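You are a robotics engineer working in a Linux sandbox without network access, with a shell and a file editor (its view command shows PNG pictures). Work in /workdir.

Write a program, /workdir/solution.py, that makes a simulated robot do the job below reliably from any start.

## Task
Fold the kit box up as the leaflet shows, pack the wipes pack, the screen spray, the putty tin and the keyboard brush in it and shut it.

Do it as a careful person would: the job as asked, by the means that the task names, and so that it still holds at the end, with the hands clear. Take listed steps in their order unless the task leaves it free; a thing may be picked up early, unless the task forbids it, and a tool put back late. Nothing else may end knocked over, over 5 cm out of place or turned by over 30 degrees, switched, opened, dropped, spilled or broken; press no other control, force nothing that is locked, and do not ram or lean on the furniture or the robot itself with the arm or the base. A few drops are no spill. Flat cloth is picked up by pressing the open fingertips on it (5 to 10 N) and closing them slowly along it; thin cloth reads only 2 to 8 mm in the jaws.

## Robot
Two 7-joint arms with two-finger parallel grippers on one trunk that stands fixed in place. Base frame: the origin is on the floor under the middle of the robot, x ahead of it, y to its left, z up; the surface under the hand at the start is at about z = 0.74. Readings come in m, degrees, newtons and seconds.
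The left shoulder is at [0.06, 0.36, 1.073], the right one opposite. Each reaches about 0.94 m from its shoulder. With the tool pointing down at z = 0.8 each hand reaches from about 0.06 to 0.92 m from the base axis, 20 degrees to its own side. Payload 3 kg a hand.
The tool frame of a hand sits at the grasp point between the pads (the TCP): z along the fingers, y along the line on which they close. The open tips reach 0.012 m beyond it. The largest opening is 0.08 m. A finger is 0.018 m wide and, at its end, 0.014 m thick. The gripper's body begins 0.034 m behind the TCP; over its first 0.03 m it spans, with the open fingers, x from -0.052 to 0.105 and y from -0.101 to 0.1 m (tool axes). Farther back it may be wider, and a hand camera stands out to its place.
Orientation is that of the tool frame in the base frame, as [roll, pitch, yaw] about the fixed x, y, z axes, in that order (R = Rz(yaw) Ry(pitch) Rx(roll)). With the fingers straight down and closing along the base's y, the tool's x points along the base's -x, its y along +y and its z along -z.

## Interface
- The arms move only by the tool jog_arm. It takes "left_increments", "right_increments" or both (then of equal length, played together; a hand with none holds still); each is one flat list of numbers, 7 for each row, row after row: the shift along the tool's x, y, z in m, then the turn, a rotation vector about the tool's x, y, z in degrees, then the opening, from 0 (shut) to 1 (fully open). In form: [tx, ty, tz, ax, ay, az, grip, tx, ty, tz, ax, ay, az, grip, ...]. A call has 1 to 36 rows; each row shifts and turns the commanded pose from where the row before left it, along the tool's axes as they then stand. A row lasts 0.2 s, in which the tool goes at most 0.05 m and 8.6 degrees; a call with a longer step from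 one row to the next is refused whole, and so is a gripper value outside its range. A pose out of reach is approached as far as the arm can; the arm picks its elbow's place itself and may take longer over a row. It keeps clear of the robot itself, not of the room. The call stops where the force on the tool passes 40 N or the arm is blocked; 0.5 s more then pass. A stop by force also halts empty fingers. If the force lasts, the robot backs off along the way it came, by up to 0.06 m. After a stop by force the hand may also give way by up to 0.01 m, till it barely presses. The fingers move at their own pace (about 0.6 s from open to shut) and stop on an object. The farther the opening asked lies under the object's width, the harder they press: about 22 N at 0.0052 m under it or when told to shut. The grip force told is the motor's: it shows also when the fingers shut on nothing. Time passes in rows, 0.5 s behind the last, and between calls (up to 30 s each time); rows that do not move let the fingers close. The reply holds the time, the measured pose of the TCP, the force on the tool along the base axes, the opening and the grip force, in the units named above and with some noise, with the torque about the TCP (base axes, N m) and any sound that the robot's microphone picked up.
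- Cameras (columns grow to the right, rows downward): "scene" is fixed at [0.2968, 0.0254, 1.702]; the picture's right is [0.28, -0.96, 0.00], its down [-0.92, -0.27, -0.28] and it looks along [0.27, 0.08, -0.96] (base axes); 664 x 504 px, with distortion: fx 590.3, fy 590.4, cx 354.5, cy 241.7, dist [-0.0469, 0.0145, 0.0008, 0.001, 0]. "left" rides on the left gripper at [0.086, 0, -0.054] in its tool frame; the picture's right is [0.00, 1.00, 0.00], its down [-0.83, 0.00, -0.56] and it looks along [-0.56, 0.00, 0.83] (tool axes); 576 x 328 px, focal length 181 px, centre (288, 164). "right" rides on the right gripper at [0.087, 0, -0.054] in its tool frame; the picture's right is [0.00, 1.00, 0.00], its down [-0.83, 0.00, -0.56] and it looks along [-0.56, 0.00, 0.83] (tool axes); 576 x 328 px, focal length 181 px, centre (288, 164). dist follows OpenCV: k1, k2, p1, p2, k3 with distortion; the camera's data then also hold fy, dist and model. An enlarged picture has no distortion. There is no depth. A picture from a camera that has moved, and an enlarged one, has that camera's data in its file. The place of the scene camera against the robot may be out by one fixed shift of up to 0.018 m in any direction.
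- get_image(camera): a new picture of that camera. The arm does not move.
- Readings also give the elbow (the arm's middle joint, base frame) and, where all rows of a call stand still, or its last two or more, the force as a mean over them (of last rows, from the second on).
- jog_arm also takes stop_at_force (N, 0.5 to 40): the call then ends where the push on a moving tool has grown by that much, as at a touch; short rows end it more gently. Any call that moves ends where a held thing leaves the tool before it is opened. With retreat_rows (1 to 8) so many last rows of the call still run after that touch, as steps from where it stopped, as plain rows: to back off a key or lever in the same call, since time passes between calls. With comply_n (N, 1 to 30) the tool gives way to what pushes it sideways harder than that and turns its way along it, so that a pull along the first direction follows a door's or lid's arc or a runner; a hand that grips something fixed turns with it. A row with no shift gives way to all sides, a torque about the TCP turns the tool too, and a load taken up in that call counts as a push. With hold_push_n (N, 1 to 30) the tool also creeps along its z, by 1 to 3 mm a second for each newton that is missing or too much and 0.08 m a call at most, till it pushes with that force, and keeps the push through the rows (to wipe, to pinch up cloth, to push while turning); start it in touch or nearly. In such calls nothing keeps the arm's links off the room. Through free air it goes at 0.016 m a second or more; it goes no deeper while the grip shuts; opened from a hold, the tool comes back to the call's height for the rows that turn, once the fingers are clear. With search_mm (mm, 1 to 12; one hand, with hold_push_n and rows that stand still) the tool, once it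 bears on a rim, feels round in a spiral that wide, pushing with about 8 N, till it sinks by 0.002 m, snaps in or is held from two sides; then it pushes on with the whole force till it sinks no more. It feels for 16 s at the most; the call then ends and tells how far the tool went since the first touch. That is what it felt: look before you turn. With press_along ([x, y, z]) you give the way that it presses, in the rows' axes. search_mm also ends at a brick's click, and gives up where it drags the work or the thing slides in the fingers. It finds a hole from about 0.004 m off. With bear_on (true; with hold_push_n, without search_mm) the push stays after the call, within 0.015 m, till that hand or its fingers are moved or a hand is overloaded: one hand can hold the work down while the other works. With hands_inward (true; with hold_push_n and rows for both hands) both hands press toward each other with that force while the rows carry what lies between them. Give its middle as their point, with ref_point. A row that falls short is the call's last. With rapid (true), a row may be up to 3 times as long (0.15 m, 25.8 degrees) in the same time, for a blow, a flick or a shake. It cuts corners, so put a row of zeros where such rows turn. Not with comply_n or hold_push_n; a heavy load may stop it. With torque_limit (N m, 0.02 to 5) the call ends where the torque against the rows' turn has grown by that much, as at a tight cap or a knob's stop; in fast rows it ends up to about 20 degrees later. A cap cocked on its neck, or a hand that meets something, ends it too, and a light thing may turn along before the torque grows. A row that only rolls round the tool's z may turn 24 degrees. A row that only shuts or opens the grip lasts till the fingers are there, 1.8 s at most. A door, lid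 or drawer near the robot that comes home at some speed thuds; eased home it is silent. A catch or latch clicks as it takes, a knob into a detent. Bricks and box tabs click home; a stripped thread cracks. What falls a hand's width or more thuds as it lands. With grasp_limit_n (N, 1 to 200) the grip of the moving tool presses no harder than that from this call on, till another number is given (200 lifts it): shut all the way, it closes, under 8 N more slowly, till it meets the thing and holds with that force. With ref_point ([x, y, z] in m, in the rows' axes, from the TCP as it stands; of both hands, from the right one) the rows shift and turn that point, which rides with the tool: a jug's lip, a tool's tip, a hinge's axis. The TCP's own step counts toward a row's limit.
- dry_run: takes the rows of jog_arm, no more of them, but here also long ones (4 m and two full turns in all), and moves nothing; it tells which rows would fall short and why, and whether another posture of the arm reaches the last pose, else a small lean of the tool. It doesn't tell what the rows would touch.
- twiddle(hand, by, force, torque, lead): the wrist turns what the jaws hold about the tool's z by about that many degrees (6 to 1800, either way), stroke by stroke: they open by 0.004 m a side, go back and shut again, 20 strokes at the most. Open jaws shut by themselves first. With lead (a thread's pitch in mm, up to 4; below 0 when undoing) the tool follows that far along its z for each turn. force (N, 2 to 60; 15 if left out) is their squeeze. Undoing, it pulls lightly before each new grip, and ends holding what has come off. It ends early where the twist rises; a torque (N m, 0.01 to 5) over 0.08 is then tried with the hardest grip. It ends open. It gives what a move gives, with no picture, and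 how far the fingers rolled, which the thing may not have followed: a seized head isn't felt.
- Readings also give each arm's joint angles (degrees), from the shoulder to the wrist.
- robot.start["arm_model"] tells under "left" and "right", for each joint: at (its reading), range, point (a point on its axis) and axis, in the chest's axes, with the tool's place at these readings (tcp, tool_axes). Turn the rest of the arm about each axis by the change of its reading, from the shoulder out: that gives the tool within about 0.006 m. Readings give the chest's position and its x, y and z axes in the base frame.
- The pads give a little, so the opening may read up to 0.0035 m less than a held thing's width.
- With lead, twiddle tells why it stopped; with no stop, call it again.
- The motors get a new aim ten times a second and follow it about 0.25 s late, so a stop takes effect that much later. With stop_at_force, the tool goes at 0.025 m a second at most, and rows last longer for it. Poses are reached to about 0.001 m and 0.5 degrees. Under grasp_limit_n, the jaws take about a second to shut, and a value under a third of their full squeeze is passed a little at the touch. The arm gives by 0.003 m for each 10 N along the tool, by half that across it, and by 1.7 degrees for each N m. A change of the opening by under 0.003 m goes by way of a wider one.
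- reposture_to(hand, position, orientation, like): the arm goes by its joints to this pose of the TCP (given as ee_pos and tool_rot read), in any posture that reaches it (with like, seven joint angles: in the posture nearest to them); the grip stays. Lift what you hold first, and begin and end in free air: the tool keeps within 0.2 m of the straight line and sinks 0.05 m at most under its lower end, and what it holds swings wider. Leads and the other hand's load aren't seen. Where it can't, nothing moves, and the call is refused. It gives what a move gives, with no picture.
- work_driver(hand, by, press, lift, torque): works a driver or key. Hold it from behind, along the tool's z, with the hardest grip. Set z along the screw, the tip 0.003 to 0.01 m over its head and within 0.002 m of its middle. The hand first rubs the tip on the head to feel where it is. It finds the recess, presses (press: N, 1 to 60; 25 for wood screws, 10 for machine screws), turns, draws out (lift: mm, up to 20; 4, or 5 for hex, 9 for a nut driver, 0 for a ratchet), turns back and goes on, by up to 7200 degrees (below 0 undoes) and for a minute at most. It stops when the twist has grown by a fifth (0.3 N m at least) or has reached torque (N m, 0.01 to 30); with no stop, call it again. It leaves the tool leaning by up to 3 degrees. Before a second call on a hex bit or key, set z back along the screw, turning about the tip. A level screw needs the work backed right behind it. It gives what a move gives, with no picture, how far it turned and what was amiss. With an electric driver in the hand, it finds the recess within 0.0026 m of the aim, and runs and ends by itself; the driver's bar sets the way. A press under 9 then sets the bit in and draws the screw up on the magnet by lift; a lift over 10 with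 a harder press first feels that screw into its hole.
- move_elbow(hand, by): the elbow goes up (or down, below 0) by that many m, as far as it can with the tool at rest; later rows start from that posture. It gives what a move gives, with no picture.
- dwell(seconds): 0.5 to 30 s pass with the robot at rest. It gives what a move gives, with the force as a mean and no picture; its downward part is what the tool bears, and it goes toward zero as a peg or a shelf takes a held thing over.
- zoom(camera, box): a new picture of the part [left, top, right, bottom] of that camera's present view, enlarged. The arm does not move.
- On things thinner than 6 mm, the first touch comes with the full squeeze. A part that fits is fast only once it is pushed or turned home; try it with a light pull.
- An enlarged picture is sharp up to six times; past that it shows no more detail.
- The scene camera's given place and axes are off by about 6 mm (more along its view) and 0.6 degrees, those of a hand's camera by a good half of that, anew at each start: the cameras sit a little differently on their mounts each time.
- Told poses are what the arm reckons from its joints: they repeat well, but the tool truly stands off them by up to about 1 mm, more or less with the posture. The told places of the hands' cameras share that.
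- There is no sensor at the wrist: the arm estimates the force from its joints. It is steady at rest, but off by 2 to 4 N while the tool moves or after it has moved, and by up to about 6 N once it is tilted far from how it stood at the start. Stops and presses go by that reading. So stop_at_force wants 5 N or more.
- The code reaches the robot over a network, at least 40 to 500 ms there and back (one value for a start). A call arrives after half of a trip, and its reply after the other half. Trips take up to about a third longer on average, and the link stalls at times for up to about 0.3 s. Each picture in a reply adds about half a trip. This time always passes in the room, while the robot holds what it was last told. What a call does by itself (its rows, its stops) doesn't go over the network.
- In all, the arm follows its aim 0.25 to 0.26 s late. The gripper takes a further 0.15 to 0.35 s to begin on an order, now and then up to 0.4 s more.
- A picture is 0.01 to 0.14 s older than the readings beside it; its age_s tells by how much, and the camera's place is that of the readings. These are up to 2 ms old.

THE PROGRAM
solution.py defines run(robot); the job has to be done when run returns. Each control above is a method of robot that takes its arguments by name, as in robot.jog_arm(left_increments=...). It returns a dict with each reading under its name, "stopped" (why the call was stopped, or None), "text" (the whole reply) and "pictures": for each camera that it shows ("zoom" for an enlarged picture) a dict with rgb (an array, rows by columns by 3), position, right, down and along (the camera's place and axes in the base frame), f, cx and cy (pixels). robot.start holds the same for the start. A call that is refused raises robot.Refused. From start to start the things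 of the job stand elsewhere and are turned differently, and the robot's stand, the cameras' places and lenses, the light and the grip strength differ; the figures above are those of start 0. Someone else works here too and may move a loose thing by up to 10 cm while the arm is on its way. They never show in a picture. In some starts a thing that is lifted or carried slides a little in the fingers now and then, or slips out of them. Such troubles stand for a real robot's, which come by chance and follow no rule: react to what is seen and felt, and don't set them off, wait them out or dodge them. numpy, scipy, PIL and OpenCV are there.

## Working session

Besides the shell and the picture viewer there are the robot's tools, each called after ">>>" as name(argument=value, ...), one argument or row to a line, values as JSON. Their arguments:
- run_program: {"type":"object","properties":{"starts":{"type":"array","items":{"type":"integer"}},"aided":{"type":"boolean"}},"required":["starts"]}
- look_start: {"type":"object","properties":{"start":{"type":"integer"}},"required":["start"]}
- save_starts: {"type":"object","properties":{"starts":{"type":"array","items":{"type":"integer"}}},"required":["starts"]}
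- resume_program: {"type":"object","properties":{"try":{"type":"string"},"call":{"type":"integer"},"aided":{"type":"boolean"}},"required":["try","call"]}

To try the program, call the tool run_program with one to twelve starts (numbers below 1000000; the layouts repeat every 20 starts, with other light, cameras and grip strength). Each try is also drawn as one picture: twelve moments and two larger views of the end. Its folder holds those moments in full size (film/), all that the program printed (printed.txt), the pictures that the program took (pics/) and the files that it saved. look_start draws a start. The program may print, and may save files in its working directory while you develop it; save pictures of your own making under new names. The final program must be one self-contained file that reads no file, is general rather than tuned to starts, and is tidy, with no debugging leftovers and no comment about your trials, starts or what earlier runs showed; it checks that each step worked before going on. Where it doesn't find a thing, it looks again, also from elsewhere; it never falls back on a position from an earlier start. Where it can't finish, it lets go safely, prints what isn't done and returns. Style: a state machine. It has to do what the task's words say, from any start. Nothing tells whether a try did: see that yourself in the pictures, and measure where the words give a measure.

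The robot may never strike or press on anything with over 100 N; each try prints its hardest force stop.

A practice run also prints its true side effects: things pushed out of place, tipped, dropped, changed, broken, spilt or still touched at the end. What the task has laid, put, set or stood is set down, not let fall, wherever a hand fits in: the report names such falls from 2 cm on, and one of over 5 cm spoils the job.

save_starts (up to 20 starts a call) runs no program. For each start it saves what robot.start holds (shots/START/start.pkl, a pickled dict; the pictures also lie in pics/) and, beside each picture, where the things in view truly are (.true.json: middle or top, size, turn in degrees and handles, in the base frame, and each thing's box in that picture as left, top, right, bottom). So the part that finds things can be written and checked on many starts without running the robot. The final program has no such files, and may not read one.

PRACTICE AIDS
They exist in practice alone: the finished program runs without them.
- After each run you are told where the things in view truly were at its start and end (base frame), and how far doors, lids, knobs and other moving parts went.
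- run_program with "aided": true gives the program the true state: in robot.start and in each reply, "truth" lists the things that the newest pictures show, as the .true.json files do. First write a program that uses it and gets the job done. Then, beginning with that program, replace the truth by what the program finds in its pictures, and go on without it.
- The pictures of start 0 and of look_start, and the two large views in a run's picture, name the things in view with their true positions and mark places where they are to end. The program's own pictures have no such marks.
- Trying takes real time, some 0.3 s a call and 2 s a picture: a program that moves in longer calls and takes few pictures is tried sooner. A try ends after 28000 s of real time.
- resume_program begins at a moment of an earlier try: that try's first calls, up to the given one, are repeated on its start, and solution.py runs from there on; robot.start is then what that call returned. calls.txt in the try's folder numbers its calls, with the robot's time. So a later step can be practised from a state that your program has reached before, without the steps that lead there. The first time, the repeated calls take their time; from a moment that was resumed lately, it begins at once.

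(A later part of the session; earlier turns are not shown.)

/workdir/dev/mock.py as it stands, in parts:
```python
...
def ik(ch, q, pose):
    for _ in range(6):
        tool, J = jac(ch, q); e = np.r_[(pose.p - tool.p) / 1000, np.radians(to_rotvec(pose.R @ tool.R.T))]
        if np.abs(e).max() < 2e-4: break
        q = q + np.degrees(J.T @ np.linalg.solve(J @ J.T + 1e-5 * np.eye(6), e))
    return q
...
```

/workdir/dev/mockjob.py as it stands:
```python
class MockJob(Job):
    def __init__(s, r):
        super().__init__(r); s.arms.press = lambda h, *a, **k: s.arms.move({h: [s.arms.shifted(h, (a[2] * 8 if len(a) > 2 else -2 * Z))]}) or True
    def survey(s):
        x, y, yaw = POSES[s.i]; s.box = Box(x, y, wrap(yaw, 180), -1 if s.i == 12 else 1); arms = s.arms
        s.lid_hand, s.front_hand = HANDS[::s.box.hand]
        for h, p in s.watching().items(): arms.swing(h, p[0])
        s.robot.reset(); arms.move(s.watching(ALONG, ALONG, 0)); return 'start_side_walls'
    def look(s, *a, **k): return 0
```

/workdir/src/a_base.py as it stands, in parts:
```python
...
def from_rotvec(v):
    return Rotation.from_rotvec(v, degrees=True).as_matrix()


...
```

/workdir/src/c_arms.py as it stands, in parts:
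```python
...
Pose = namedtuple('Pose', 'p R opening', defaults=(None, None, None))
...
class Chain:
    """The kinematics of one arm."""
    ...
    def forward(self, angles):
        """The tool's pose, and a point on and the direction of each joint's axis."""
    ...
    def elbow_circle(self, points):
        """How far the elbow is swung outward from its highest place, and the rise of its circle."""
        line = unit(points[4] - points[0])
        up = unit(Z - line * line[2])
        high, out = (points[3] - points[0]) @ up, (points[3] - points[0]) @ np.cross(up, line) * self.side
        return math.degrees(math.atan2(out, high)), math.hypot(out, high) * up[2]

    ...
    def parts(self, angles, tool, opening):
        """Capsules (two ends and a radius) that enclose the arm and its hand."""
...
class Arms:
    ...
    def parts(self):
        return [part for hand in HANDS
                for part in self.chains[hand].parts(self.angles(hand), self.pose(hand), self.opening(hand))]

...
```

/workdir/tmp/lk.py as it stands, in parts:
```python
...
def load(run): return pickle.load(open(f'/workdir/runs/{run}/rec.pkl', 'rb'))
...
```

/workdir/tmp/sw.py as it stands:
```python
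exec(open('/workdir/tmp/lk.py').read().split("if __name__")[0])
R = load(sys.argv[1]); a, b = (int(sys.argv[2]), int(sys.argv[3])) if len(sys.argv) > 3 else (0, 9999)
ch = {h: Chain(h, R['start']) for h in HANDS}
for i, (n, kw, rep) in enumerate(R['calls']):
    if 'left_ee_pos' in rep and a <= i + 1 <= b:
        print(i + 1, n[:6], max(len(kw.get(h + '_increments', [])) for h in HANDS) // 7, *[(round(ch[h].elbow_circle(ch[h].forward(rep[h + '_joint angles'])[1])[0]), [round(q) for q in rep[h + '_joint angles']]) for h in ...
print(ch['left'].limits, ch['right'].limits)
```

>>> run_program(
  starts=[12,10,1,6],
  aided=true,
)

```text
start 12: the program ran to its end; ended at 23 s after 14 calls; force stops 0; side effects: none; picture: runs/062_start12/film.png
truly, at the start (base frame, m): kit box middle [0.458, 0.203, 0.741], turned 161.0 degrees; wipes pack middle [0.649, 0.096, 0.75], turned -141.0 degrees; kit box inside top [0.457, 0.202, 0.743], turned 161.0 degrees; screen spray middle [0.734, 0.301, 0.75], turned -113.0 degrees; putty tin middle [0.682, -0.079, 0.75], turned -61.0 degrees; keyboard brush middle [0.639, -0.175, 0.749], turned 162.0 degrees; kit box left lid wing middle [0.475, -0.031, 0.741], turned to 0.0 degrees (shut 90.0, open 0.0); kit box inner wall middle [0.512, 0.358, 0.741], turned to -0.0 degrees (shut 90.0, open 0.0); kit box wall top middle [0.503, 0.332, 0.741], turned to -0.0 degrees (shut 90.0, open 0.0); kit box lid flap middle [0.355, -0.09, 0.741], turned to 0.0 degrees (shut 90.0, open 0.0); kit box left back ear middle [0.52, 0.067, 0.741], turned to 0.0 degrees (shut 90.0, open 0.0); kit box lid middle [0.388, 0.003, 0.741], turned to 0.0 degrees (shut 90.0, open 0.0); kit box front wall middle [0.494, 0.306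, 0.741], turned to -0.0 degrees (shut 90.0, open 0.0); kit box left front ear middle [0.592, 0.273, 0.741], turned to -0.0 degrees (shut 90.0, open 0.0); kit box right front ear middle [0.396, 0.341, 0.741], turned to -0.0 degrees (shut 90.0, open 0.0); kit box back wall middle [0.422, 0.101, 0.741], turned to -0.0 degrees (shut 90.0, open 0.0)
truly, at the end (base frame, m): kit box middle [0.458, 0.203, 0.741], turned 161.0 degrees; wipes pack middle [0.649, 0.096, 0.75], turned -141.0 degrees; kit box inside top [0.457, 0.202, 0.743], turned 161.0 degrees; screen spray middle [0.734, 0.301, 0.75], turned -113.0 degrees; putty tin middle [0.682, -0.079, 0.75], turned -61.0 degrees; keyboard brush middle [0.639, -0.175, 0.749], turned 162.0 degrees; kit box right side middle [0.36, 0.238, 0.741], turned to 0.0 degrees (shut 90.0, open 0.0); kit box left side middle [0.556, 0.169, 0.741], turned to -0.0 degrees (shut 90.0, open 0.0); kit box left back ear middle [0.52, 0.067, 0.741], turned to 0.0 degrees (shut 90.0, open 0.0); kit box right front ear middle [0.396, 0.341, 0.741], turned to -0.0 degrees (shut 90.0, open 0.0); kit box right back ear middle [0.325, 0.135, 0.741], turned to 0.0 degrees (shut 90.0, open 0.0); kit box back wall middle [0.422, 0.101, 0.741], turned to -0.0 degrees (shut 90.0, open 0.0); kit box left front ear middle [0.592, 0.273, 0.741], turned to -0.0 degrees (shut 90.0, open 0.0); kit box front wall middle [0.494, 0.306, 0.741], turned to -0.0 degrees (shut 90.0, open 0.0); kit box wall top middle [0.503, 0.332, 0.741], turned to -0.0 degrees (shut 90.0, open 0.0); kit box inner wall middle [0.512, 0.358, 0.741], turned to -0.0 degrees (shut 90.0, open 0.0)
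truly, parts that move: kit box left lid wing turns from 90 (shut) to 0 (open) degrees: 0 at the start, 0 to 0 on the way, 0 at the end; kit box inner wall turns from 90 (shut) to 0 (open) degrees: -0 at the start, -0 to -0 on the way, -0 at the end; kit box wall top turns from 90 (shut) to 0 (open) degrees: -0 at the start, -0 to -0 on the way, -0 at the end; kit box lid flap turns from 90 (shut) to 0 (open) degrees: 0 at the start, 0 to 0 on the way, 0 at the end; kit box left back ear turns from 90 (shut) to 0 (open) degrees: 0 at the start, 0 to 0 on the way, 0 at the end; kit box lid turns from 90 (shut) to 0 (open) degrees: 0 at the start, 0 to 0 on the way, 0 at the end; kit box front wall turns from 90 (shut) to 0 (open) degrees: -0 at the start, -0 to -0 on the way, -0 at the end; kit box left front ear turns from 90 (shut) to 0 (open) degrees: -0 at the start, -0 to -0 on the way, -0 at the end
== survey #8 t=13 gap 68('bar', 'bar') fmax 2 sw[30, 28]
  look #13 sh0.87/230 err[-0.   1.1] 0.4 
   ! 14 ["left hand out of reach, approached as far as the arm can: row 1 (row 1: the arm would meet the robot's body; short by 0.022 m and 0.0 degrees)"]
TROUBLE start_side_walls a move ended early: out of reach
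 at #14 t=23 F[-110 -23 65][1 -0 0]w60 D[92 25 72][1 -0 -1]w80  box[ 0.  -1.1  1. ] tilt0
== start_side_walls #14 t=23 gap 68('bar', 'bar') fmax 2 sw[45, 65]

start 10: the program ran to its end; ended at 76 s after 52 calls; force stops 1, the hardest at 40 N; side effects: kit box right side is still touched; kit box left side is still touched; picture: runs/062_start10/film.png
truly, at the start (base frame, m): kit box middle [0.39, -0.07, 0.741], turned 12.0 degrees; wipes pack middle [0.592, 0.093, 0.75], turned -163.0 degrees; kit box inside top [0.389, -0.068, 0.743], turned 12.0 degrees; screen spray middle [0.487, 0.263, 0.75], turned -12.0 degrees; putty tin middle [0.623, -0.226, 0.75], turned -169.0 degrees; keyboard brush middle [0.614, 0.019, 0.749], turned 170.0 degrees; kit box inner wall middle [0.424, -0.23, 0.741], turned to 0.0 degrees (shut 90.0, open 0.0); kit box wall top middle [0.418, -0.203, 0.741], turned to -0.0 degrees (shut 90.0, open 0.0); kit box right front ear middle [0.514, -0.156, 0.741], turned to -0.0 degrees (shut 90.0, open 0.0); kit box front wall middle [0.412, -0.176, 0.741], turned to -0.0 degrees (shut 90.0, open 0.0); kit box right side middle [0.491, -0.048, 0.741], turned to -0.0 degrees (shut 90.0, open 0.0); kit box left front ear middle [0.311, -0.199, 0.741], turned to -0.0 degrees (shut 90.0, open 0.0); kit box left side middle [0.288, -0.092, 0.741], turned to -0.0 degrees (shut 90.0, open 0.0); folded teal t-shirt middle [0.464, -0.479, 0.769], turned -89.0 degrees; box leaflet middle [0.788, 0.071, 0.873], turned -93.0 degrees; folded teal t-shirt middle [0.469, -0.472, 0.75], turned -91.0 degrees
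truly, at the end (base frame, m): kit box middle [0.388, -0.069, 0.743], turned 12.0 degrees; wipes pack middle [0.592, 0.093, 0.75], turned -163.0 degrees; kit box inside top [0.388, -0.067, 0.744], turned 12.0 degrees; screen spray middle [0.487, 0.263, 0.75], turned -12.0 degrees; putty tin middle [0.623, -0.226, 0.75], turned -169.0 degrees; keyboard brush middle [0.614, 0.019, 0.749], turned 170.0 degrees; kit box right side middle [0.476, -0.05, 0.765], turned to 64.6 degrees (shut 90.0, open 0.0); kit box left side middle [0.299, -0.089, 0.764], turned to 58.3 degrees (shut 90.0, open 0.0); kit box left front ear middle [0.322, -0.196, 0.764], turned to 0.4 degrees (shut 90.0, open 0.0); kit box right back ear middle [0.452, 0.056, 0.765], turned to 0.9 degrees (shut 90.0, open 0.0); kit box right front ear middle [0.499, -0.157, 0.765], turned to 0.0 degrees (shut 90.0, open 0.0); kit box left back ear middle [0.276, 0.017, 0.764], turned to 0.6 degrees (shut 90.0, open 0.0); kit box front wall middle [0.412, -0.175, 0.743], turned to 0.8 degrees (shut 90.0, open 0.0); kit box back wall middle [0.365, 0.037, 0.743], turned to -0.3 degrees (shut 90.0, open 0.0); kit box wall top middle [0.418, -0.203, 0.744], turned to -0.0 degrees (shut 90.0, open 0.0); kit box inner wall middle [0.423, -0.229, 0.744], turned to -0.0 degrees (shut 90.0, open 0.0)
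truly, parts that move: kit box inner wall turns from 90 (shut) to 0 (open) degrees: 0 at the start, 0 to 0 on the way, -0 at the end; kit box wall top turns from 90 (shut) to 0 (open) degrees: -0 at the start, -0 to -0 on the way, -0 at the end; kit box right front ear turns from 90 (shut) to 0 (open) degrees: -0 at the start, -0 to -0 on the way, 0 at the end; kit box front wall turns from 90 (shut) to 0 (open) degrees: -0 at the start, -0 to 3.2 on the way, 0.8 at the end; kit box right side turns from 90 (shut) to 0 (open) degrees: -0 at the start, -0 to 64.6 on the way, 64.6 at the end; kit box left front ear turns from 90 (shut) to 0 (open) degrees: -0 at the start, -0.1 to 0.4 on the way, 0.4 at the end; kit box left side turns from 90 (shut) to 0 (open) degrees: -0 at the start, -0.1 to 58.3 on the way, 58.3 at the end; kit box back wall turns from 90 (shut) to 0 (open) degrees: -0 at the start, -0.3 to 13.6 on the way, -0.3 at the end
== survey #8 t=12 gap 69('bar', 'bar') fmax 2 sw[34, 31]
  look #13 sh0.83/226 err[-1.2 -1.6] -0.2 
  look #30 sh0.91/251 err[-0.1 -0.6] -0.1 fw=9/10
  look #33 sh0.88/236 err[-0.2 -1.6] -0.2 fw=9/10 nw=-1/0
  look #47 sh0.79/220 err[-0.3  1. ] -0.3 fw=14/15 nw=12/13
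== start_side_walls #47 t=68 gap 11('bar', 'j6') fmax 25 sw[49, 5]
  look #50 sh0.81/215 err[-1.  -1.6] -0.1 fw=15/15 nw=14/13
   ! 52 ['stopped in row 15 (right hand): the force on the tool passed its limit at 40 N (the readings are from after the stop); the commanded pose is now the measured one']
TROUBLE fold_side_walls a move ended early: stopped in row 15 (right hand): the force on the tool passed its limit at 40 N (the readings are from after the stop); the commanded pose is now the measured one
 at #52 t=76 F[-112 -22 44][-4 -0 -1]w70 D[113 22 47][3 1 -0]w70 fbe=1 fw=65 fr=1 nw=58 box[2.4 3.3 3. ] tilt0
== fold_side_walls #52 t=76 gap 64('cam', 'block') fmax 4 sw[47, 7]

start 1: the program ran to its end; ended at 153 s after 85 calls; force stops 1, the hardest at 40 N; side effects: kit box is still touched; kit box lid is still touched; picture: runs/062_start1/film.png
truly, at the start (base frame, m): kit box middle [0.563, 0.041, 0.741], turned -6.0 degrees; wipes pack middle [0.794, 0.116, 0.75], turned 81.0 degrees; kit box inside top [0.563, 0.043, 0.743], turned -6.0 degrees; screen spray middle [0.781, 0.29, 0.75], turned 24.0 degrees; putty tin middle [0.743, -0.104, 0.75], turned -140.0 degrees; keyboard brush middle [0.803, -0.006, 0.749], turned -148.0 degrees; kit box inner wall middle [0.546, -0.122, 0.741], turned to 0.0 degrees (shut 90.0, open 0.0); kit box wall top middle [0.549, -0.095, 0.741], turned to -0.0 degrees (shut 90.0, open 0.0); kit box front wall middle [0.552, -0.067, 0.741], turned to -0.0 degrees (shut 90.0, open 0.0); kit box left front ear middle [0.449, -0.057, 0.741], turned to -0.0 degrees (shut 90.0, open 0.0); kit box lid middle [0.586, 0.252, 0.741], turned to 0.0 degrees (shut 90.0, open 0.0); kit box lid flap middle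 [0.596, 0.351, 0.741], turned to 0.0 degrees (shut 90.0, open 0.0); kit box right front ear middle [0.655, -0.079, 0.741], turned to -0.0 degrees (shut 90.0, open 0.0); kit box right lid wing middle [0.679, 0.246, 0.741], turned to 0.0 degrees (shut 90.0, open 0.0); kit box left lid wing middle [0.493, 0.265, 0.741], turned to 0.0 degrees (shut 90.0, open 0.0); kit box back wall middle [0.575, 0.149, 0.741], turned to -0.0 degrees (shut 90.0, open 0.0)
truly, at the end (base frame, m): kit box middle [0.568, 0.04, 0.741], turned -8.0 degrees; wipes pack middle [0.794, 0.116, 0.75], turned 81.0 degrees; kit box inside top [0.568, 0.042, 0.743], turned -8.0 degrees; screen spray middle [0.781, 0.29, 0.75], turned 24.0 degrees; putty tin middle [0.743, -0.104, 0.75], turned -140.0 degrees; keyboard brush middle [0.803, -0.006, 0.749], turned -148.0 degrees; kit box inner wall middle [0.546, -0.123, 0.742], turned to -0.0 degrees (shut 90.0, open 0.0); kit box right back ear middle [0.665, 0.136, 0.766], turned to -0.7 degrees (shut 90.0, open 0.0); kit box back wall middle [0.582, 0.148, 0.741], turned to 0.0 degrees (shut 90.0, open 0.0); kit box wall top middle [0.549, -0.095, 0.742], turned to -0.0 degrees (shut 90.0, open 0.0); kit box front wall middle [0.553, -0.068, 0.742], turned to 0.0 degrees (shut 90.0, open 0.0); kit box right side middle [0.65, 0.029, 0.766], turned to 79.7 degrees (shut 90.0, open 0.0); kit box left front ear middle [0.496, -0.046, 0.771], turned to 59.9 degrees (shut 90.0, open 0.0); kit box right front ear middle [0.613, -0.063, 0.77], turned to 59.0 degrees (shut 90.0, open 0.0); kit box lid middle [0.596, 0.25, 0.741], turned to 0.0 degrees (shut 90.0, open 0.0); kit box right lid wing middle [0.689, 0.241, 0.742], turned to 1.3 degrees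 (shut 90.0, open 0.0)
truly, parts that move: kit box inner wall turns from 90 (shut) to 0 (open) degrees: 0 at the start, 0 to 0 on the way, -0 at the end; kit box wall top turns from 90 (shut) to 0 (open) degrees: -0 at the start, -0 to -0 on the way, -0 at the end; kit box front wall turns from 90 (shut) to 0 (open) degrees: -0 at the start, -0 to 3.7 on the way, 0 at the end; kit box left front ear turns from 90 (shut) to 0 (open) degrees: -0 at the start, -2.7 to 115 on the way, 59.9 at the end; kit box lid turns from 90 (shut) to 0 (open) degrees: 0 at the start, 0 to 0 on the way, 0 at the end; kit box lid flap turns from 90 (shut) to 0 (open) degrees: 0 at the start, 0 to 0 on the way, 0 at the end; kit box right front ear turns from 90 (shut) to 0 (open) degrees: -0 at the start, -6.7 to 111 on the way, 59 at the end; kit box right lid wing turns from 90 (shut) to 0 (open) degrees: 0 at the start, 0 to 1.3 on the way, 1.3 at the end
== survey #8 t=13 gap 68('bar', 'bar') fmax 3 sw[30, 31]
  look #13 sh0.98/302 err[-0.8 -0.2] -0.2 
  look #31 sh0.89/285 err[-1.3 -2.3] -0.4 fw=13/14 nw=3/1
  look #34 sh0.89/272 err[-1.2 -1.8] -0.4 fw=13/14 nw=3/1
  look #48 sh0.83/258 err[-0.8 -1.3] 0.1 fw=18/19 nw=15/13
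== start_side_walls #48 t=79 gap 47('wrist', 'cam') fmax 27 sw[45, 53]
  look #51 sh0.90/269 err[-0.6 -2.2] 0.2 fw=18/19 nw=14/13
  look #55 sh0.84/248 err[-0.9 -1. ] -0.4 fw=128/137 ffe=0/-3 fbe=0/-3 nw=125/124
  look #62 sh0.96/334 err[-0.7 -1. ] 0.1 fw=84/83 nw=76/81
== fold_side_walls #62 t=110 gap 44('block', 'cam') fmax 7 sw[47, 52]
  look #66 sh0.93/252 err[-0.9  0.1] -0.1 fw=84/83 nw=81
  look #79 sh0.96/118 err[-1.8  0.9] -0.0 fw=81/80 ffe=60/59 nw=78 nfe=60/60
== fold_front_ears #79 t=142 gap 37('bar', 'block') fmax 27 sw[51, 56]
   ! 85 ['stopped in row 5 (right hand): the force on the tool passed its limit at 40 N (the readings are from after the stop); the commanded pose is now the measured one']
TROUBLE start_front_wall a move ended early: stopped in row 5 (right hand): the force on the tool passed its limit at 40 N (the readings are from after the stop); the commanded pose is now the measured one
 at #85 t=152 F[1 -198 12][-0 -1 -0]w0 D[43 101 15][1 -1 2]w80 fbe=-1 ffe=59 fw=80 fw=1 nfe=60 box[ 1.8 -0.9  1. ] tilt0
== start_front_wall #85 t=152 gap 140('bar', 'block') fmax 26 sw[50, 56]

start 6: the program ran to its end; ended at 19 s after 14 calls; force stops 0; side effects: none; picture: runs/062_start6/film.png
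truly, at the start (base frame, m): kit box middle [0.437, 0.152, 0.741], turned -19.0 degrees; wipes pack middle [0.673, 0.162, 0.75], turned -25.0 degrees; kit box inside top [0.437, 0.153, 0.743], turned -19.0 degrees; screen spray middle [0.684, 0.266, 0.75], turned -118.0 degrees; putty tin middle [0.668, -0.069, 0.75], turned -42.0 degrees; keyboard brush middle [0.586, 0.046, 0.749], turned 2.0 degrees; kit box right front ear middle [0.499, 0.014, 0.741], turned to -0.0 degrees (shut 90.0, open 0.0); kit box inner wall middle [0.383, -0.004, 0.741], turned to -0.0 degrees (shut 90.0, open 0.0); kit box wall top middle [0.392, 0.022, 0.741], turned to -0.0 degrees (shut 90.0, open 0.0); kit box left lid wing middle [0.418, 0.386, 0.741], turned to 0.0 degrees (shut 90.0, open 0.0); kit box left back ear middle [0.374, 0.288, 0.741], turned to 0.0 degrees (shut 90.0, open 0.0); kit box front wall middle [0.401, 0.049, 0.741], turned to -0.0 degrees (shut 90.0, open 0.0); kit box lid middle [0.506, 0.352, 0.741], turned to -0.0 degrees (shut 90.0, open 0.0); kit box back wall middle [0.472, 0.255, 0.741], turned to -0.0 degrees (shut 90.0, open 0.0); kit box right side middle [0.535, 0.118, 0.741], turned to -0.0 degrees (shut 90.0, open 0.0); kit box left side middle [0.339, 0.185, 0.741], turned to -0.0 degrees (shut 90.0, open 0.0)
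truly, at the end (base frame, m): kit box middle [0.437, 0.152, 0.741], turned -19.0 degrees; wipes pack middle [0.673, 0.162, 0.75], turned -25.0 degrees; kit box inside top [0.437, 0.153, 0.743], turned -19.0 degrees; screen spray middle [0.684, 0.266, 0.75], turned -118.0 degrees; keyboard brush middle [0.586, 0.046, 0.749], turned 2.0 degrees; kit box left side middle [0.339, 0.185, 0.741], turned to -0.0 degrees (shut 90.0, open 0.0); kit box right side middle [0.535, 0.118, 0.741], turned to -0.0 degrees (shut 90.0, open 0.0); kit box left back ear middle [0.374, 0.288, 0.741], turned to 0.0 degrees (shut 90.0, open 0.0); kit box right front ear middle [0.499, 0.014, 0.741], turned to -0.0 degrees (shut 90.0, open 0.0); kit box front wall middle [0.401, 0.049, 0.741], turned to -0.0 degrees (shut 90.0, open 0.0); kit box left front ear middle [0.303, 0.081, 0.741], turned to -0.0 degrees (shut 90.0, open 0.0); kit box right back ear middle [0.57, 0.22, 0.741], turned to 0.0 degrees (shut 90.0, open 0.0); kit box back wall middle [0.472, 0.255, 0.741], turned to -0.0 degrees (shut 90.0, open 0.0); kit box wall top middle [0.392, 0.022, 0.741], turned to -0.0 degrees (shut 90.0, open 0.0); kit box inner wall middle [0.383, -0.004, 0.741], turned to -0.0 degrees (shut 90.0, open 0.0); kit box left lid wing middle [0.418, 0.386, 0.741], turned to 0.0 degrees (shut 90.0, open 0.0)
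truly, parts that move: kit box right front ear turns from 90 (shut) to 0 (open) degrees: -0 at the start, -0 to -0 on the way, -0 at the end; kit box inner wall turns from 90 (shut) to 0 (open) degrees: -0 at the start, -0 to -0 on the way, -0 at the end; kit box wall top turns from 90 (shut) to 0 (open) degrees: -0 at the start, -0 to -0 on the way, -0 at the end; kit box left lid wing turns from 90 (shut) to 0 (open) degrees: 0 at the start, 0 to 0 on the way, 0 at the end; kit box left back ear turns from 90 (shut) to 0 (open) degrees: 0 at the start, 0 to 0 on the way, 0 at the end; kit box front wall turns from 90 (shut) to 0 (open) degrees: -0 at the start, -0 to -0 on the way, -0 at the end; kit box lid turns from 90 (shut) to 0 (open) degrees: -0 at the start, -0 to -0 on the way, -0 at the end; kit box back wall turns from 90 (shut) to 0 (open) degrees: -0 at the start, -0 to -0 on the way, -0 at the end
== survey #8 t=11 gap 68('bar', 'bar') fmax 3 sw[30, 31]
  look #13 sh0.86/259 err[-0.9 -0.1] -0.2 
   ! 14 ["left hand out of reach, approached as far as the arm can: row 1 (row 1: the arm would meet the robot's body; short by 0.017 m and 0.0 degrees)"]
TROUBLE start_side_walls a move ended early: out of reach
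 at #14 t=19 F[93 -24 72][-1 -1 0]w80 D[-113 24 62][1 -1 0]w60  box[0.9 0.1 1. ] tilt0
== start_side_walls #14 t=19 gap 68('bar', 'bar') fmax 2 sw[59, 61]
```

```bash
cd /workdir && python3 tmp/cl.py 062_start1 77 86 | cut -c1-170; python3 tmp/sw.py 062_start10 9 60 | cut -c1-130 | awk 'NR<6 || NR>28' | head -14; cat > tmp/t11.py <<'E'
exec(open('/workdir/tmp/lk.py').read().split("if __name__")[0])
for run,h,n in (('062_start12','left',14),('062_start6','left',14),('061_start12','left',11),('061_start12','left',12),('061_start12','left',53),('062_start10','right',11),('062_start10','right',14),('062_start10','right',52)):
    R=load(run); ch=Chain(h,R['start']); rep=R['calls'][n-1][2]; q=rep[h+'_joint angles']; tool,pts,ax=ch.forward(q)
    P=ch.parts(q,tool,60)
    print(run,n,np.round(q),'tcp',tool.p.round(),'wrist',pts[4].round(),'strut',P[2][1].round(),'elb',pts[3].round(), round(ch.elbow_circle(pts)[0]))
print(pts[0], ax[0])
print(R['start']['arm_model']['left']['axis'], R['start']['arm_model']['right']['axis'])
E
python3 tmp/t11.py
```

```text
77 jog2 F[-0.1 -150.2 120.3][0 -0 -1]w30 D[43.2 100.2 14.9][-4 0 27]w80 box=[2 -1 1] fbe=-1 ffe=59 flw=1 fs=80 nfe=60 tilt=0
80 jog2 F[-1 -202.7 71.3][1 1 1]w0 D[43.1 100.2 14.9][-4 1 25]w80 box=[2 -1 1] fbe=-1 flw=1 fs=80 nbe=-1 nfe=60 tilt=0
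81 jog4 F[-0.5 -203.1 13.2][0 -1 2]w0 D[43.1 100.2 14.9][-4 0 25]w80 box=[2 -1 1] fbe=-1 ffe=59 flw=1 fs=80 nfe=60 tilt=0
82 jog3 F[0.1 -203.3 12.1][1 -1 3]w0 D[43.2 100.2 14.9][-4 1 25]w80
83 jog2 F[0.1 -203.3 12.1][1 -2 8]w0 D[43.2 100.2 14.9][-4 0 25]w80
84 jog2 F[0.1 -203.3 12.1][1 -1 6]w0 D[43.2 100.2 14.9][-4 0 25]w80
85 jog7 F[0.6 -197.7 12.2][-0 -1 -0]w0 D[43.2 100.7 15.2][1 -1 2]w80
9 move_e 0 (48, [-76, 50, 109, 159, -57, 59, 92]) (31, [-78, 32, 108, 152, -43, 48, 53])
10 move_e 0 (48, [-77, 50, 109, 159, -57, 59, 92]) (49, [-70, 49, 101, 150, -59, 61, 63])
11 jog_ar 10 (58, [-21, 66, 67, 109, -50, 63, 80]) (52, [-51, 52, 77, 159, -85, 51, 90])
14 jog_ar 2 (58, [-21, 66, 67, 109, -50, 63, 80]) (52, [-45, 53, 69, 161, -96, 48, 98])
15 jog_ar 3 (58, [-21, 66, 67, 109, -50, 63, 80]) (52, [-42, 54, 65, 159, -99, 48, 100])
43 jog_ar 12 (49, [-18, 58, 62, 111, -61, 56, 87]) (11, [4, 24, 27, 153, -97, 12, 113])
44 jog_ar 8 (49, [-18, 58, 62, 111, -61, 56, 87]) (10, [4, 21, 27, 155, -93, 12, 110])
45 jog_ar 2 (49, [-18, 58, 62, 111, -61, 56, 87]) (5, [-1, 8, 34, 163, -65, 8, 86])
48 jog_ar 3 (48, [-17, 56, 62, 116, -66, 53, 93]) (6, [-9, 8, 48, 165, -32, 11, 59])
51 jog_ar 5 (49, [-13, 63, 56, 108, -69, 52, 90]) (5, [20, 20, 14, 160, -78, 5, 99])
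52 jog_ar 24 (47, [-15, 58, 59, 114, -68, 52, 94]) (7, [5, 14, 30, 163, -50, 9, 72])
[[-164.  -99. -164.    6. -164.  -33. -209.]
 [ 164.   99.  164.  174.  164.  179.  119.]] [[-164.  -99. -164.    6. -164.  -33. -209.]
 [ 164.   99.  164.  174.  164.  179.  119.]]
062_start12 14 [-80.  45.  77. 162. -84.  43.  55.] tcp [361. 258. 805.] wrist [ 335.  344. 1011.] strut [ 249.  318. 1011.] elb [ 178.  580. 1283.] 45
062_start6 14 [-75.  58.  77. 162. -91.  56.  65.] tcp [337. 211. 802.] wrist [ 328.  299. 1009.] strut [ 239.  289. 1009.] elb [ 212.  607. 1223.] 59
061_start12 11 [-72.  -3.  99. 174.  27.   7. -18.] tcp [332. 268. 807.] wrist [ 245.  268. 1015.] strut [ 244.  178. 1014.] elb [ 128.  305. 1388.] -3
061_start12 12 [-55. -47. 100. 167.  87.  46. -55.] tcp [332. 269. 808.] wrist [ 261.  216. 1014.] strut [ 315.  143. 1014.] elb [ -13.  115. 1276.] -48
061_start12 53 [-52. -48. 100. 167.  87.  46. -52.] tcp [328. 258. 808.] wrist [ 256.  208. 1014.] strut [ 306.  133. 1014.] elb [ -23.  118. 1276.] -48
062_start10 11 [-51.  52.  77. 159. -85.  51.  90.] tcp [ 288. -115.  807.] wrist [ 306. -200. 1014.] strut [ 395. -183. 1014.] elb [ 286. -512. 1253.] 52
062_start10 14 [-45.  53.  69. 161. -96.  48.  98.] tcp [ 254. -124.  771.] wrist [ 284. -206.  978.] strut [ 369. -175.  978.] elb [ 304. -497. 1241.] 52
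062_start10 52 [  5.  14.  30. 163. -50.   9.  72.] tcp [ 282. -117.  784.] wrist [ 273. -204.  991.] strut [ 363. -214.  991.] elb [ 200. -307. 1363.] 7
[  60.2 -359.8 1073.1] [0. 0. 1.]
[[0.0, 0.0, -1.0], [0.1328, 0.9911, 0.0], [-0.0369, 0.0049, -0.9993], [0.2209, 0.9753, -0.0033], [-0.8674, 0.198, 0.4566], [0.2225, 0.9749, -0.0001], [0.0001, 0.0001, 1.0]] [[0.0, 0.0, 1.0], [-0.2288, 0.9735, 0.0], [-0.1912, -0.0449, 0.9805], [-0.3379, 0.9409, -0.0228], [0.6816, 0.228, -0.6953], [-0.3166, 0.9486, 0.0007], [0.0006, 0.0009, -1.0]]
```

View /workdir/runs/062_start10/film.png

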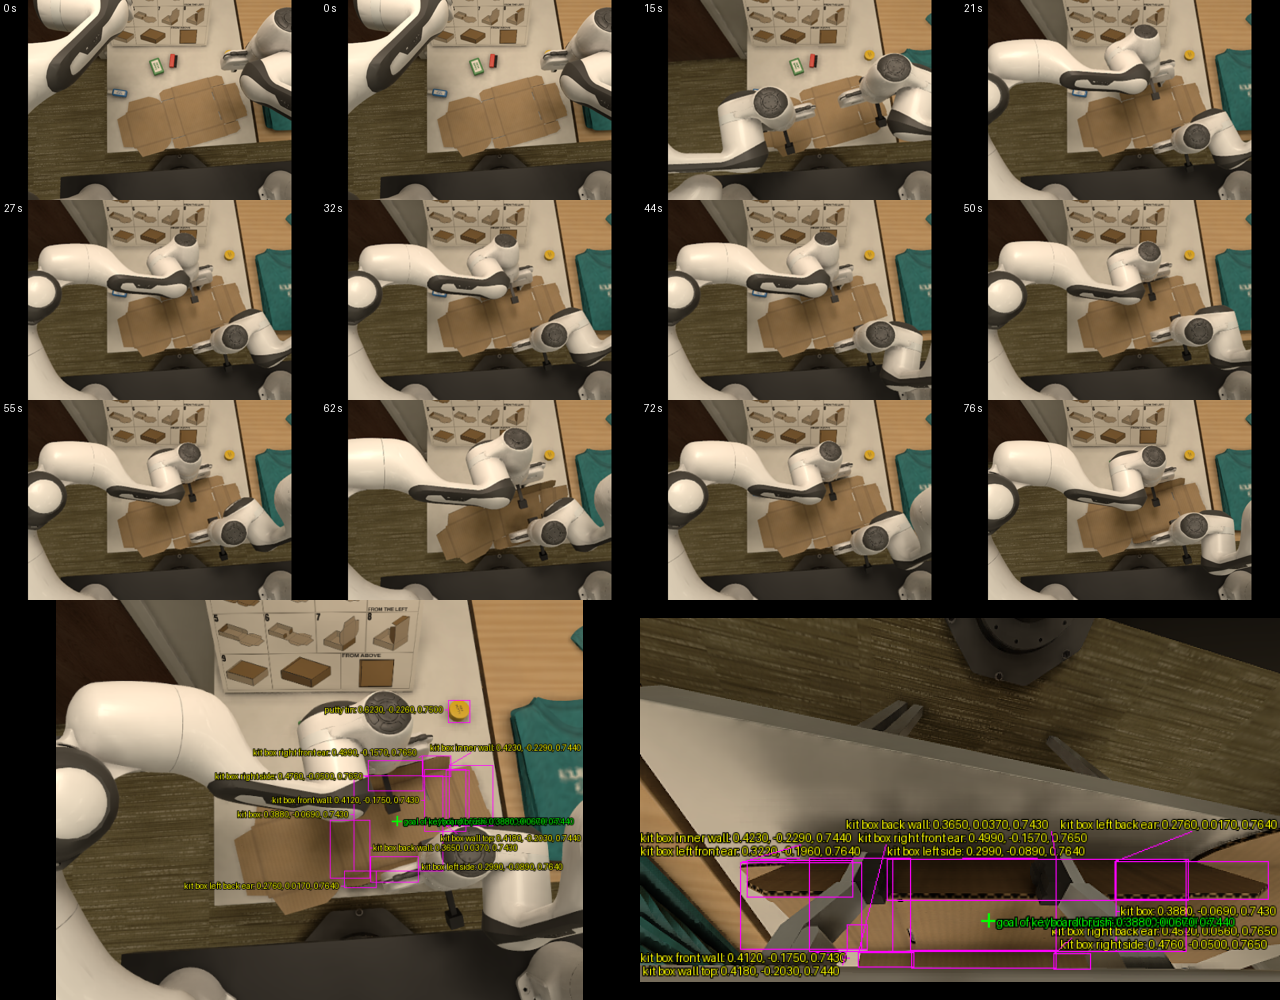

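```bash
cd /workdir && python3 tmp/sw.py 062_start10 15 43 | cut -c1-130 | awk '{k=$(NF-7); if (k!=p) print; p=k}' | head -12; python3 - <<'E'
exec(open('/workdir/tmp/lk.py').read().split("if __name__")[0])
R=load('062_start1')
for n in (81,82,83,84,85):
    kw=R['calls'][n-1][1]; r=np.array(kw['right_increments']).reshape(-1,7); print(n, (r[:,:3]*1000).round(2).tolist())
print(R['calls'][84][2]['text'][:900])
R=load('062_start10'); print(R['calls'][51][2]['text'][:1100])
E
```

```text
15 jog_ar 3 (58, [-21, 66, 67, 109, -50, 63, 80]) (52, [-42, 54, 65, 159, -99, 48, 100])
17 jog_ar 3 (58, [-21, 66, 67, 109, -50, 63, 80]) (53, [-42, 55, 64, 159, -100, 48, 100])
25 jog_ar 19 (57, [-17, 70, 61, 107, -54, 59, 80]) (67, [-62, 67, 97, 156, -74, 72, 81])
26 jog_ar 12 (57, [-17, 70, 61, 107, -54, 59, 80]) (5, [-22, 5, 63, 170, -32, 9, 61])
36 jog_ar 4 (49, [-14, 63, 56, 109, -69, 51, 91]) (11, [4, 23, 27, 153, -97, 13, 113])
[[-164.  -99. -164.    6. -164.  -33. -209.]
 [ 164.   99.  164.  174.  164.  179.  119.]] [[-164.  -99. -164.    6. -164.  -33. -209.]
 [ 164.   99.  164.  174.  164.  179.  119.]]
81 [[-0.0, 0.0, 23.0], [-0.0, 0.0, 23.0], [-0.0, 0.0, 11.5], [0.0, 0.0, 0.0]]
82 [[-0.0, 0.0, 1.1], [-0.0, 0.0, 1.1], [0.0, 0.0, 0.0]]
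83 [[-0.0, 0.0, 1.87], [0.0, 0.0, 0.0]]
84 [[0.0, -0.0, -0.87], [0.0, 0.0, 0.0]]
85 [[-2.0, 0.0, -0.4], [-2.3, -0.0, 0.0], [-2.3, -0.0, 0.0], [-2.3, -0.0, 0.0], [-2.3, -0.0, 0.0], [-2.3, -0.0, 0.0], [0.0, 0.0, 0.0]]
t: 152.5
left_ee_pos: [0.6232, 0.1348, 0.7552]
left_tool_rot: [180.0, 0.2, 172.1]
left_ft_force: [0.4, -1.5, 1.6]
left_wrist_torque: [0.14, 0.08, -0.08]
left_width: 0.08
left_grasp_force: 0.1
left_joint angles: [-31.3, 64.3, 56.8, 106.9, -70.4, 53.1, 53.4]
left_elbow: [0.356, 0.459, 1.1689]
right_ee_pos: [0.5393, -0.1547, 0.7522]
right_tool_rot: [-180.0, -0.1, -98.2]
right_ft_force: [-0.2, -0.6, -0.1]
right_wrist_torque: [0.02, -0.09, 0.12]
right_width: 0.0
right_grasp_force: 0.1
right_joint angles: [-43.3, 65.0, 62.6, 123.4, -81.4, 54.6, -10.6]
right_elbow: [0.3301, -0.5141, 1.1718]
right joints allow a turn about the tool's z of: [130.0, -190.0]
chest position: [0.0, -0.0, 1.0732]
chest axes: [[1.0, 0.0, 0.0], [0.0, 1.0, 0.0], [0.0, 0.0, 1.0]]
stops so far: 1, the hardest at 40 N
stopped in row 5 (right hand): the force on the tool passed its limit at 40 N (the readings are from after 
t: 75.5
left_ee_pos: [0.4925, -0.0282, 0.7869]
left_tool_rot: [-179.7, 0.3, -167.8]
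left_ft_force: [2.6, 1.7, -0.3]
left_wrist_torque: [-0.15, 0.1, 0.19]
left_width: 0.07
left_grasp_force: 0.9
left_joint angles: [-15.3, 57.9, 59.1, 114.3, -67.7, 51.7, 94.4]
left_elbow: [0.359, 0.3691, 1.2052]
right_ee_pos: [0.281, -0.1174, 0.7841]
right_tool_rot: [180.0, -0.3, -167.8]
right_ft_force: [-4.1, -0.9, -1.0]
right_wrist_torque: [-0.06, -0.12, 0.08]
right_width: 0.07
right_grasp_force: 0.2
right_joint angles: [4.6, 13.6, 30.1, 162.8, -50.2, 8.7, 71.7]
right_elbow: [0.1999, -0.3071, 1.3631]
left joints allow a turn about the tool's z of: [300.0, -80.0]
right joints allow a turn about the tool's z of: [130.0, -300.0]
chest position: [0.0001, 0.0001, 1.0731]
chest axes: [[1.0, 0.0, 0.0], [0.0, 1.0, 0.0001], [0.0, -0.0001, 1.0]]
stops so far: 1, the hardest at 40 N
stopped in row 15 (right hand): the force on the tool passed its limit at 40 N (the readings are from after the stop); the commanded pose is now the measured one
```

```bash
cd /workdir && cat > tmp/t10.py <<'E'
import sys; A=sys.argv[1:]; sys.argv=['x']
src=open('/workdir/dev/mock.py').read().split("if __name__")[0]; exec(src)
R=pickle.load(open(f'/workdir/runs/{A[0]}/rec.pkl','rb')); h=A[1]; n=int(A[2])
ch=Chain(h,R['start']); k=n-2
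while h+'_joint angles' not in R['calls'][k][2]: k-=1
q=np.array(R['calls'][k][2][h+'_joint angles']); p=ch.forward(q)[0]
rows=np.array(R['calls'][n-1][1][h+'_increments']).reshape(-1,7)
for r in rows:
    p=Pose(p.p+p.R@r[:3]*1000,p.R@from_rotvec(r[3:6])); q=ik(ch,q,p); pts=ch.forward(q)[1]; P=ch.parts(q,p,60)
    print(p.p.round(),q.round(),round(ch.elbow_circle(pts)[0]),'wrist',pts[4].round(),'col',np.hypot(*(pts[4]-pts[0])[:2]).round(),np.hypot(*(P[2][1]-pts[0])[:2]).round())
print(R['calls'][n-1][2][h+'_joint angles'], R['calls'][n-1][2]['t']-R['calls'][k][2]['t'])
E
python3 tmp/t10.py 062_start10 right 26
```

```text
[ 315. -111.  892.] [-62.  67.  96. 157. -75.  71.  82.] 66 wrist [ 322. -199. 1099.] col 308.0 390.0
[ 308. -113.  884.] [-62.  66.  95. 158. -76.  70.  83.] 66 wrist [ 317. -200. 1091.] col 302.0 385.0
[ 302. -114.  876.] [-61.  66.  93. 159. -78.  69.  84.] 66 wrist [ 312. -201. 1083.] col 298.0 380.0
[ 295. -116.  867.] [-61.  66.  92. 160. -79.  68.  85.] 66 wrist [ 307. -203. 1074.] col 293.0 376.0
[ 290. -117.  858.] [-61.  66.  90. 160. -81.  67.  86.] 66 wrist [ 304. -204. 1065.] col 289.0 373.0
[ 285. -118.  849.] [-60.  65.  88. 161. -83.  66.  87.] 66 wrist [ 300. -204. 1056.] col 285.0 370.0
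[ 280. -119.  840.] [-59.  65.  86. 161. -85.  65.  88.] 65 wrist [ 297. -205. 1047.] col 283.0 367.0
[ 276. -120.  830.] [-58.  65.  84. 162. -87.  65.  89.] 65 wrist [ 294. -206. 1037.] col 280.0 365.0
[ 273. -120.  822.] [-58.  65.  82. 162. -89.  64.  90.] 65 wrist [ 292. -206. 1029.] col 278.0 364.0
[ 270. -121.  813.] [-57.  65.  80. 162. -90.  63.  91.] 65 wrist [ 291. -207. 1020.] col 277.0 363.0
[ 262. -123.  812.] [-57.  65.  80. 163. -91.  63.  92.] 65 wrist [ 284. -208. 1019.] col 271.0 357.0
[ 254. -125.  811.] [-57.  65.  80. 164. -92.  63.  93.] 65 wrist [ 278. -209. 1018.] col 265.0 351.0
[-22.5, 5.3, 63.3, 170.1, -32.0, 9.0, 60.7] 4.200000000000003
```

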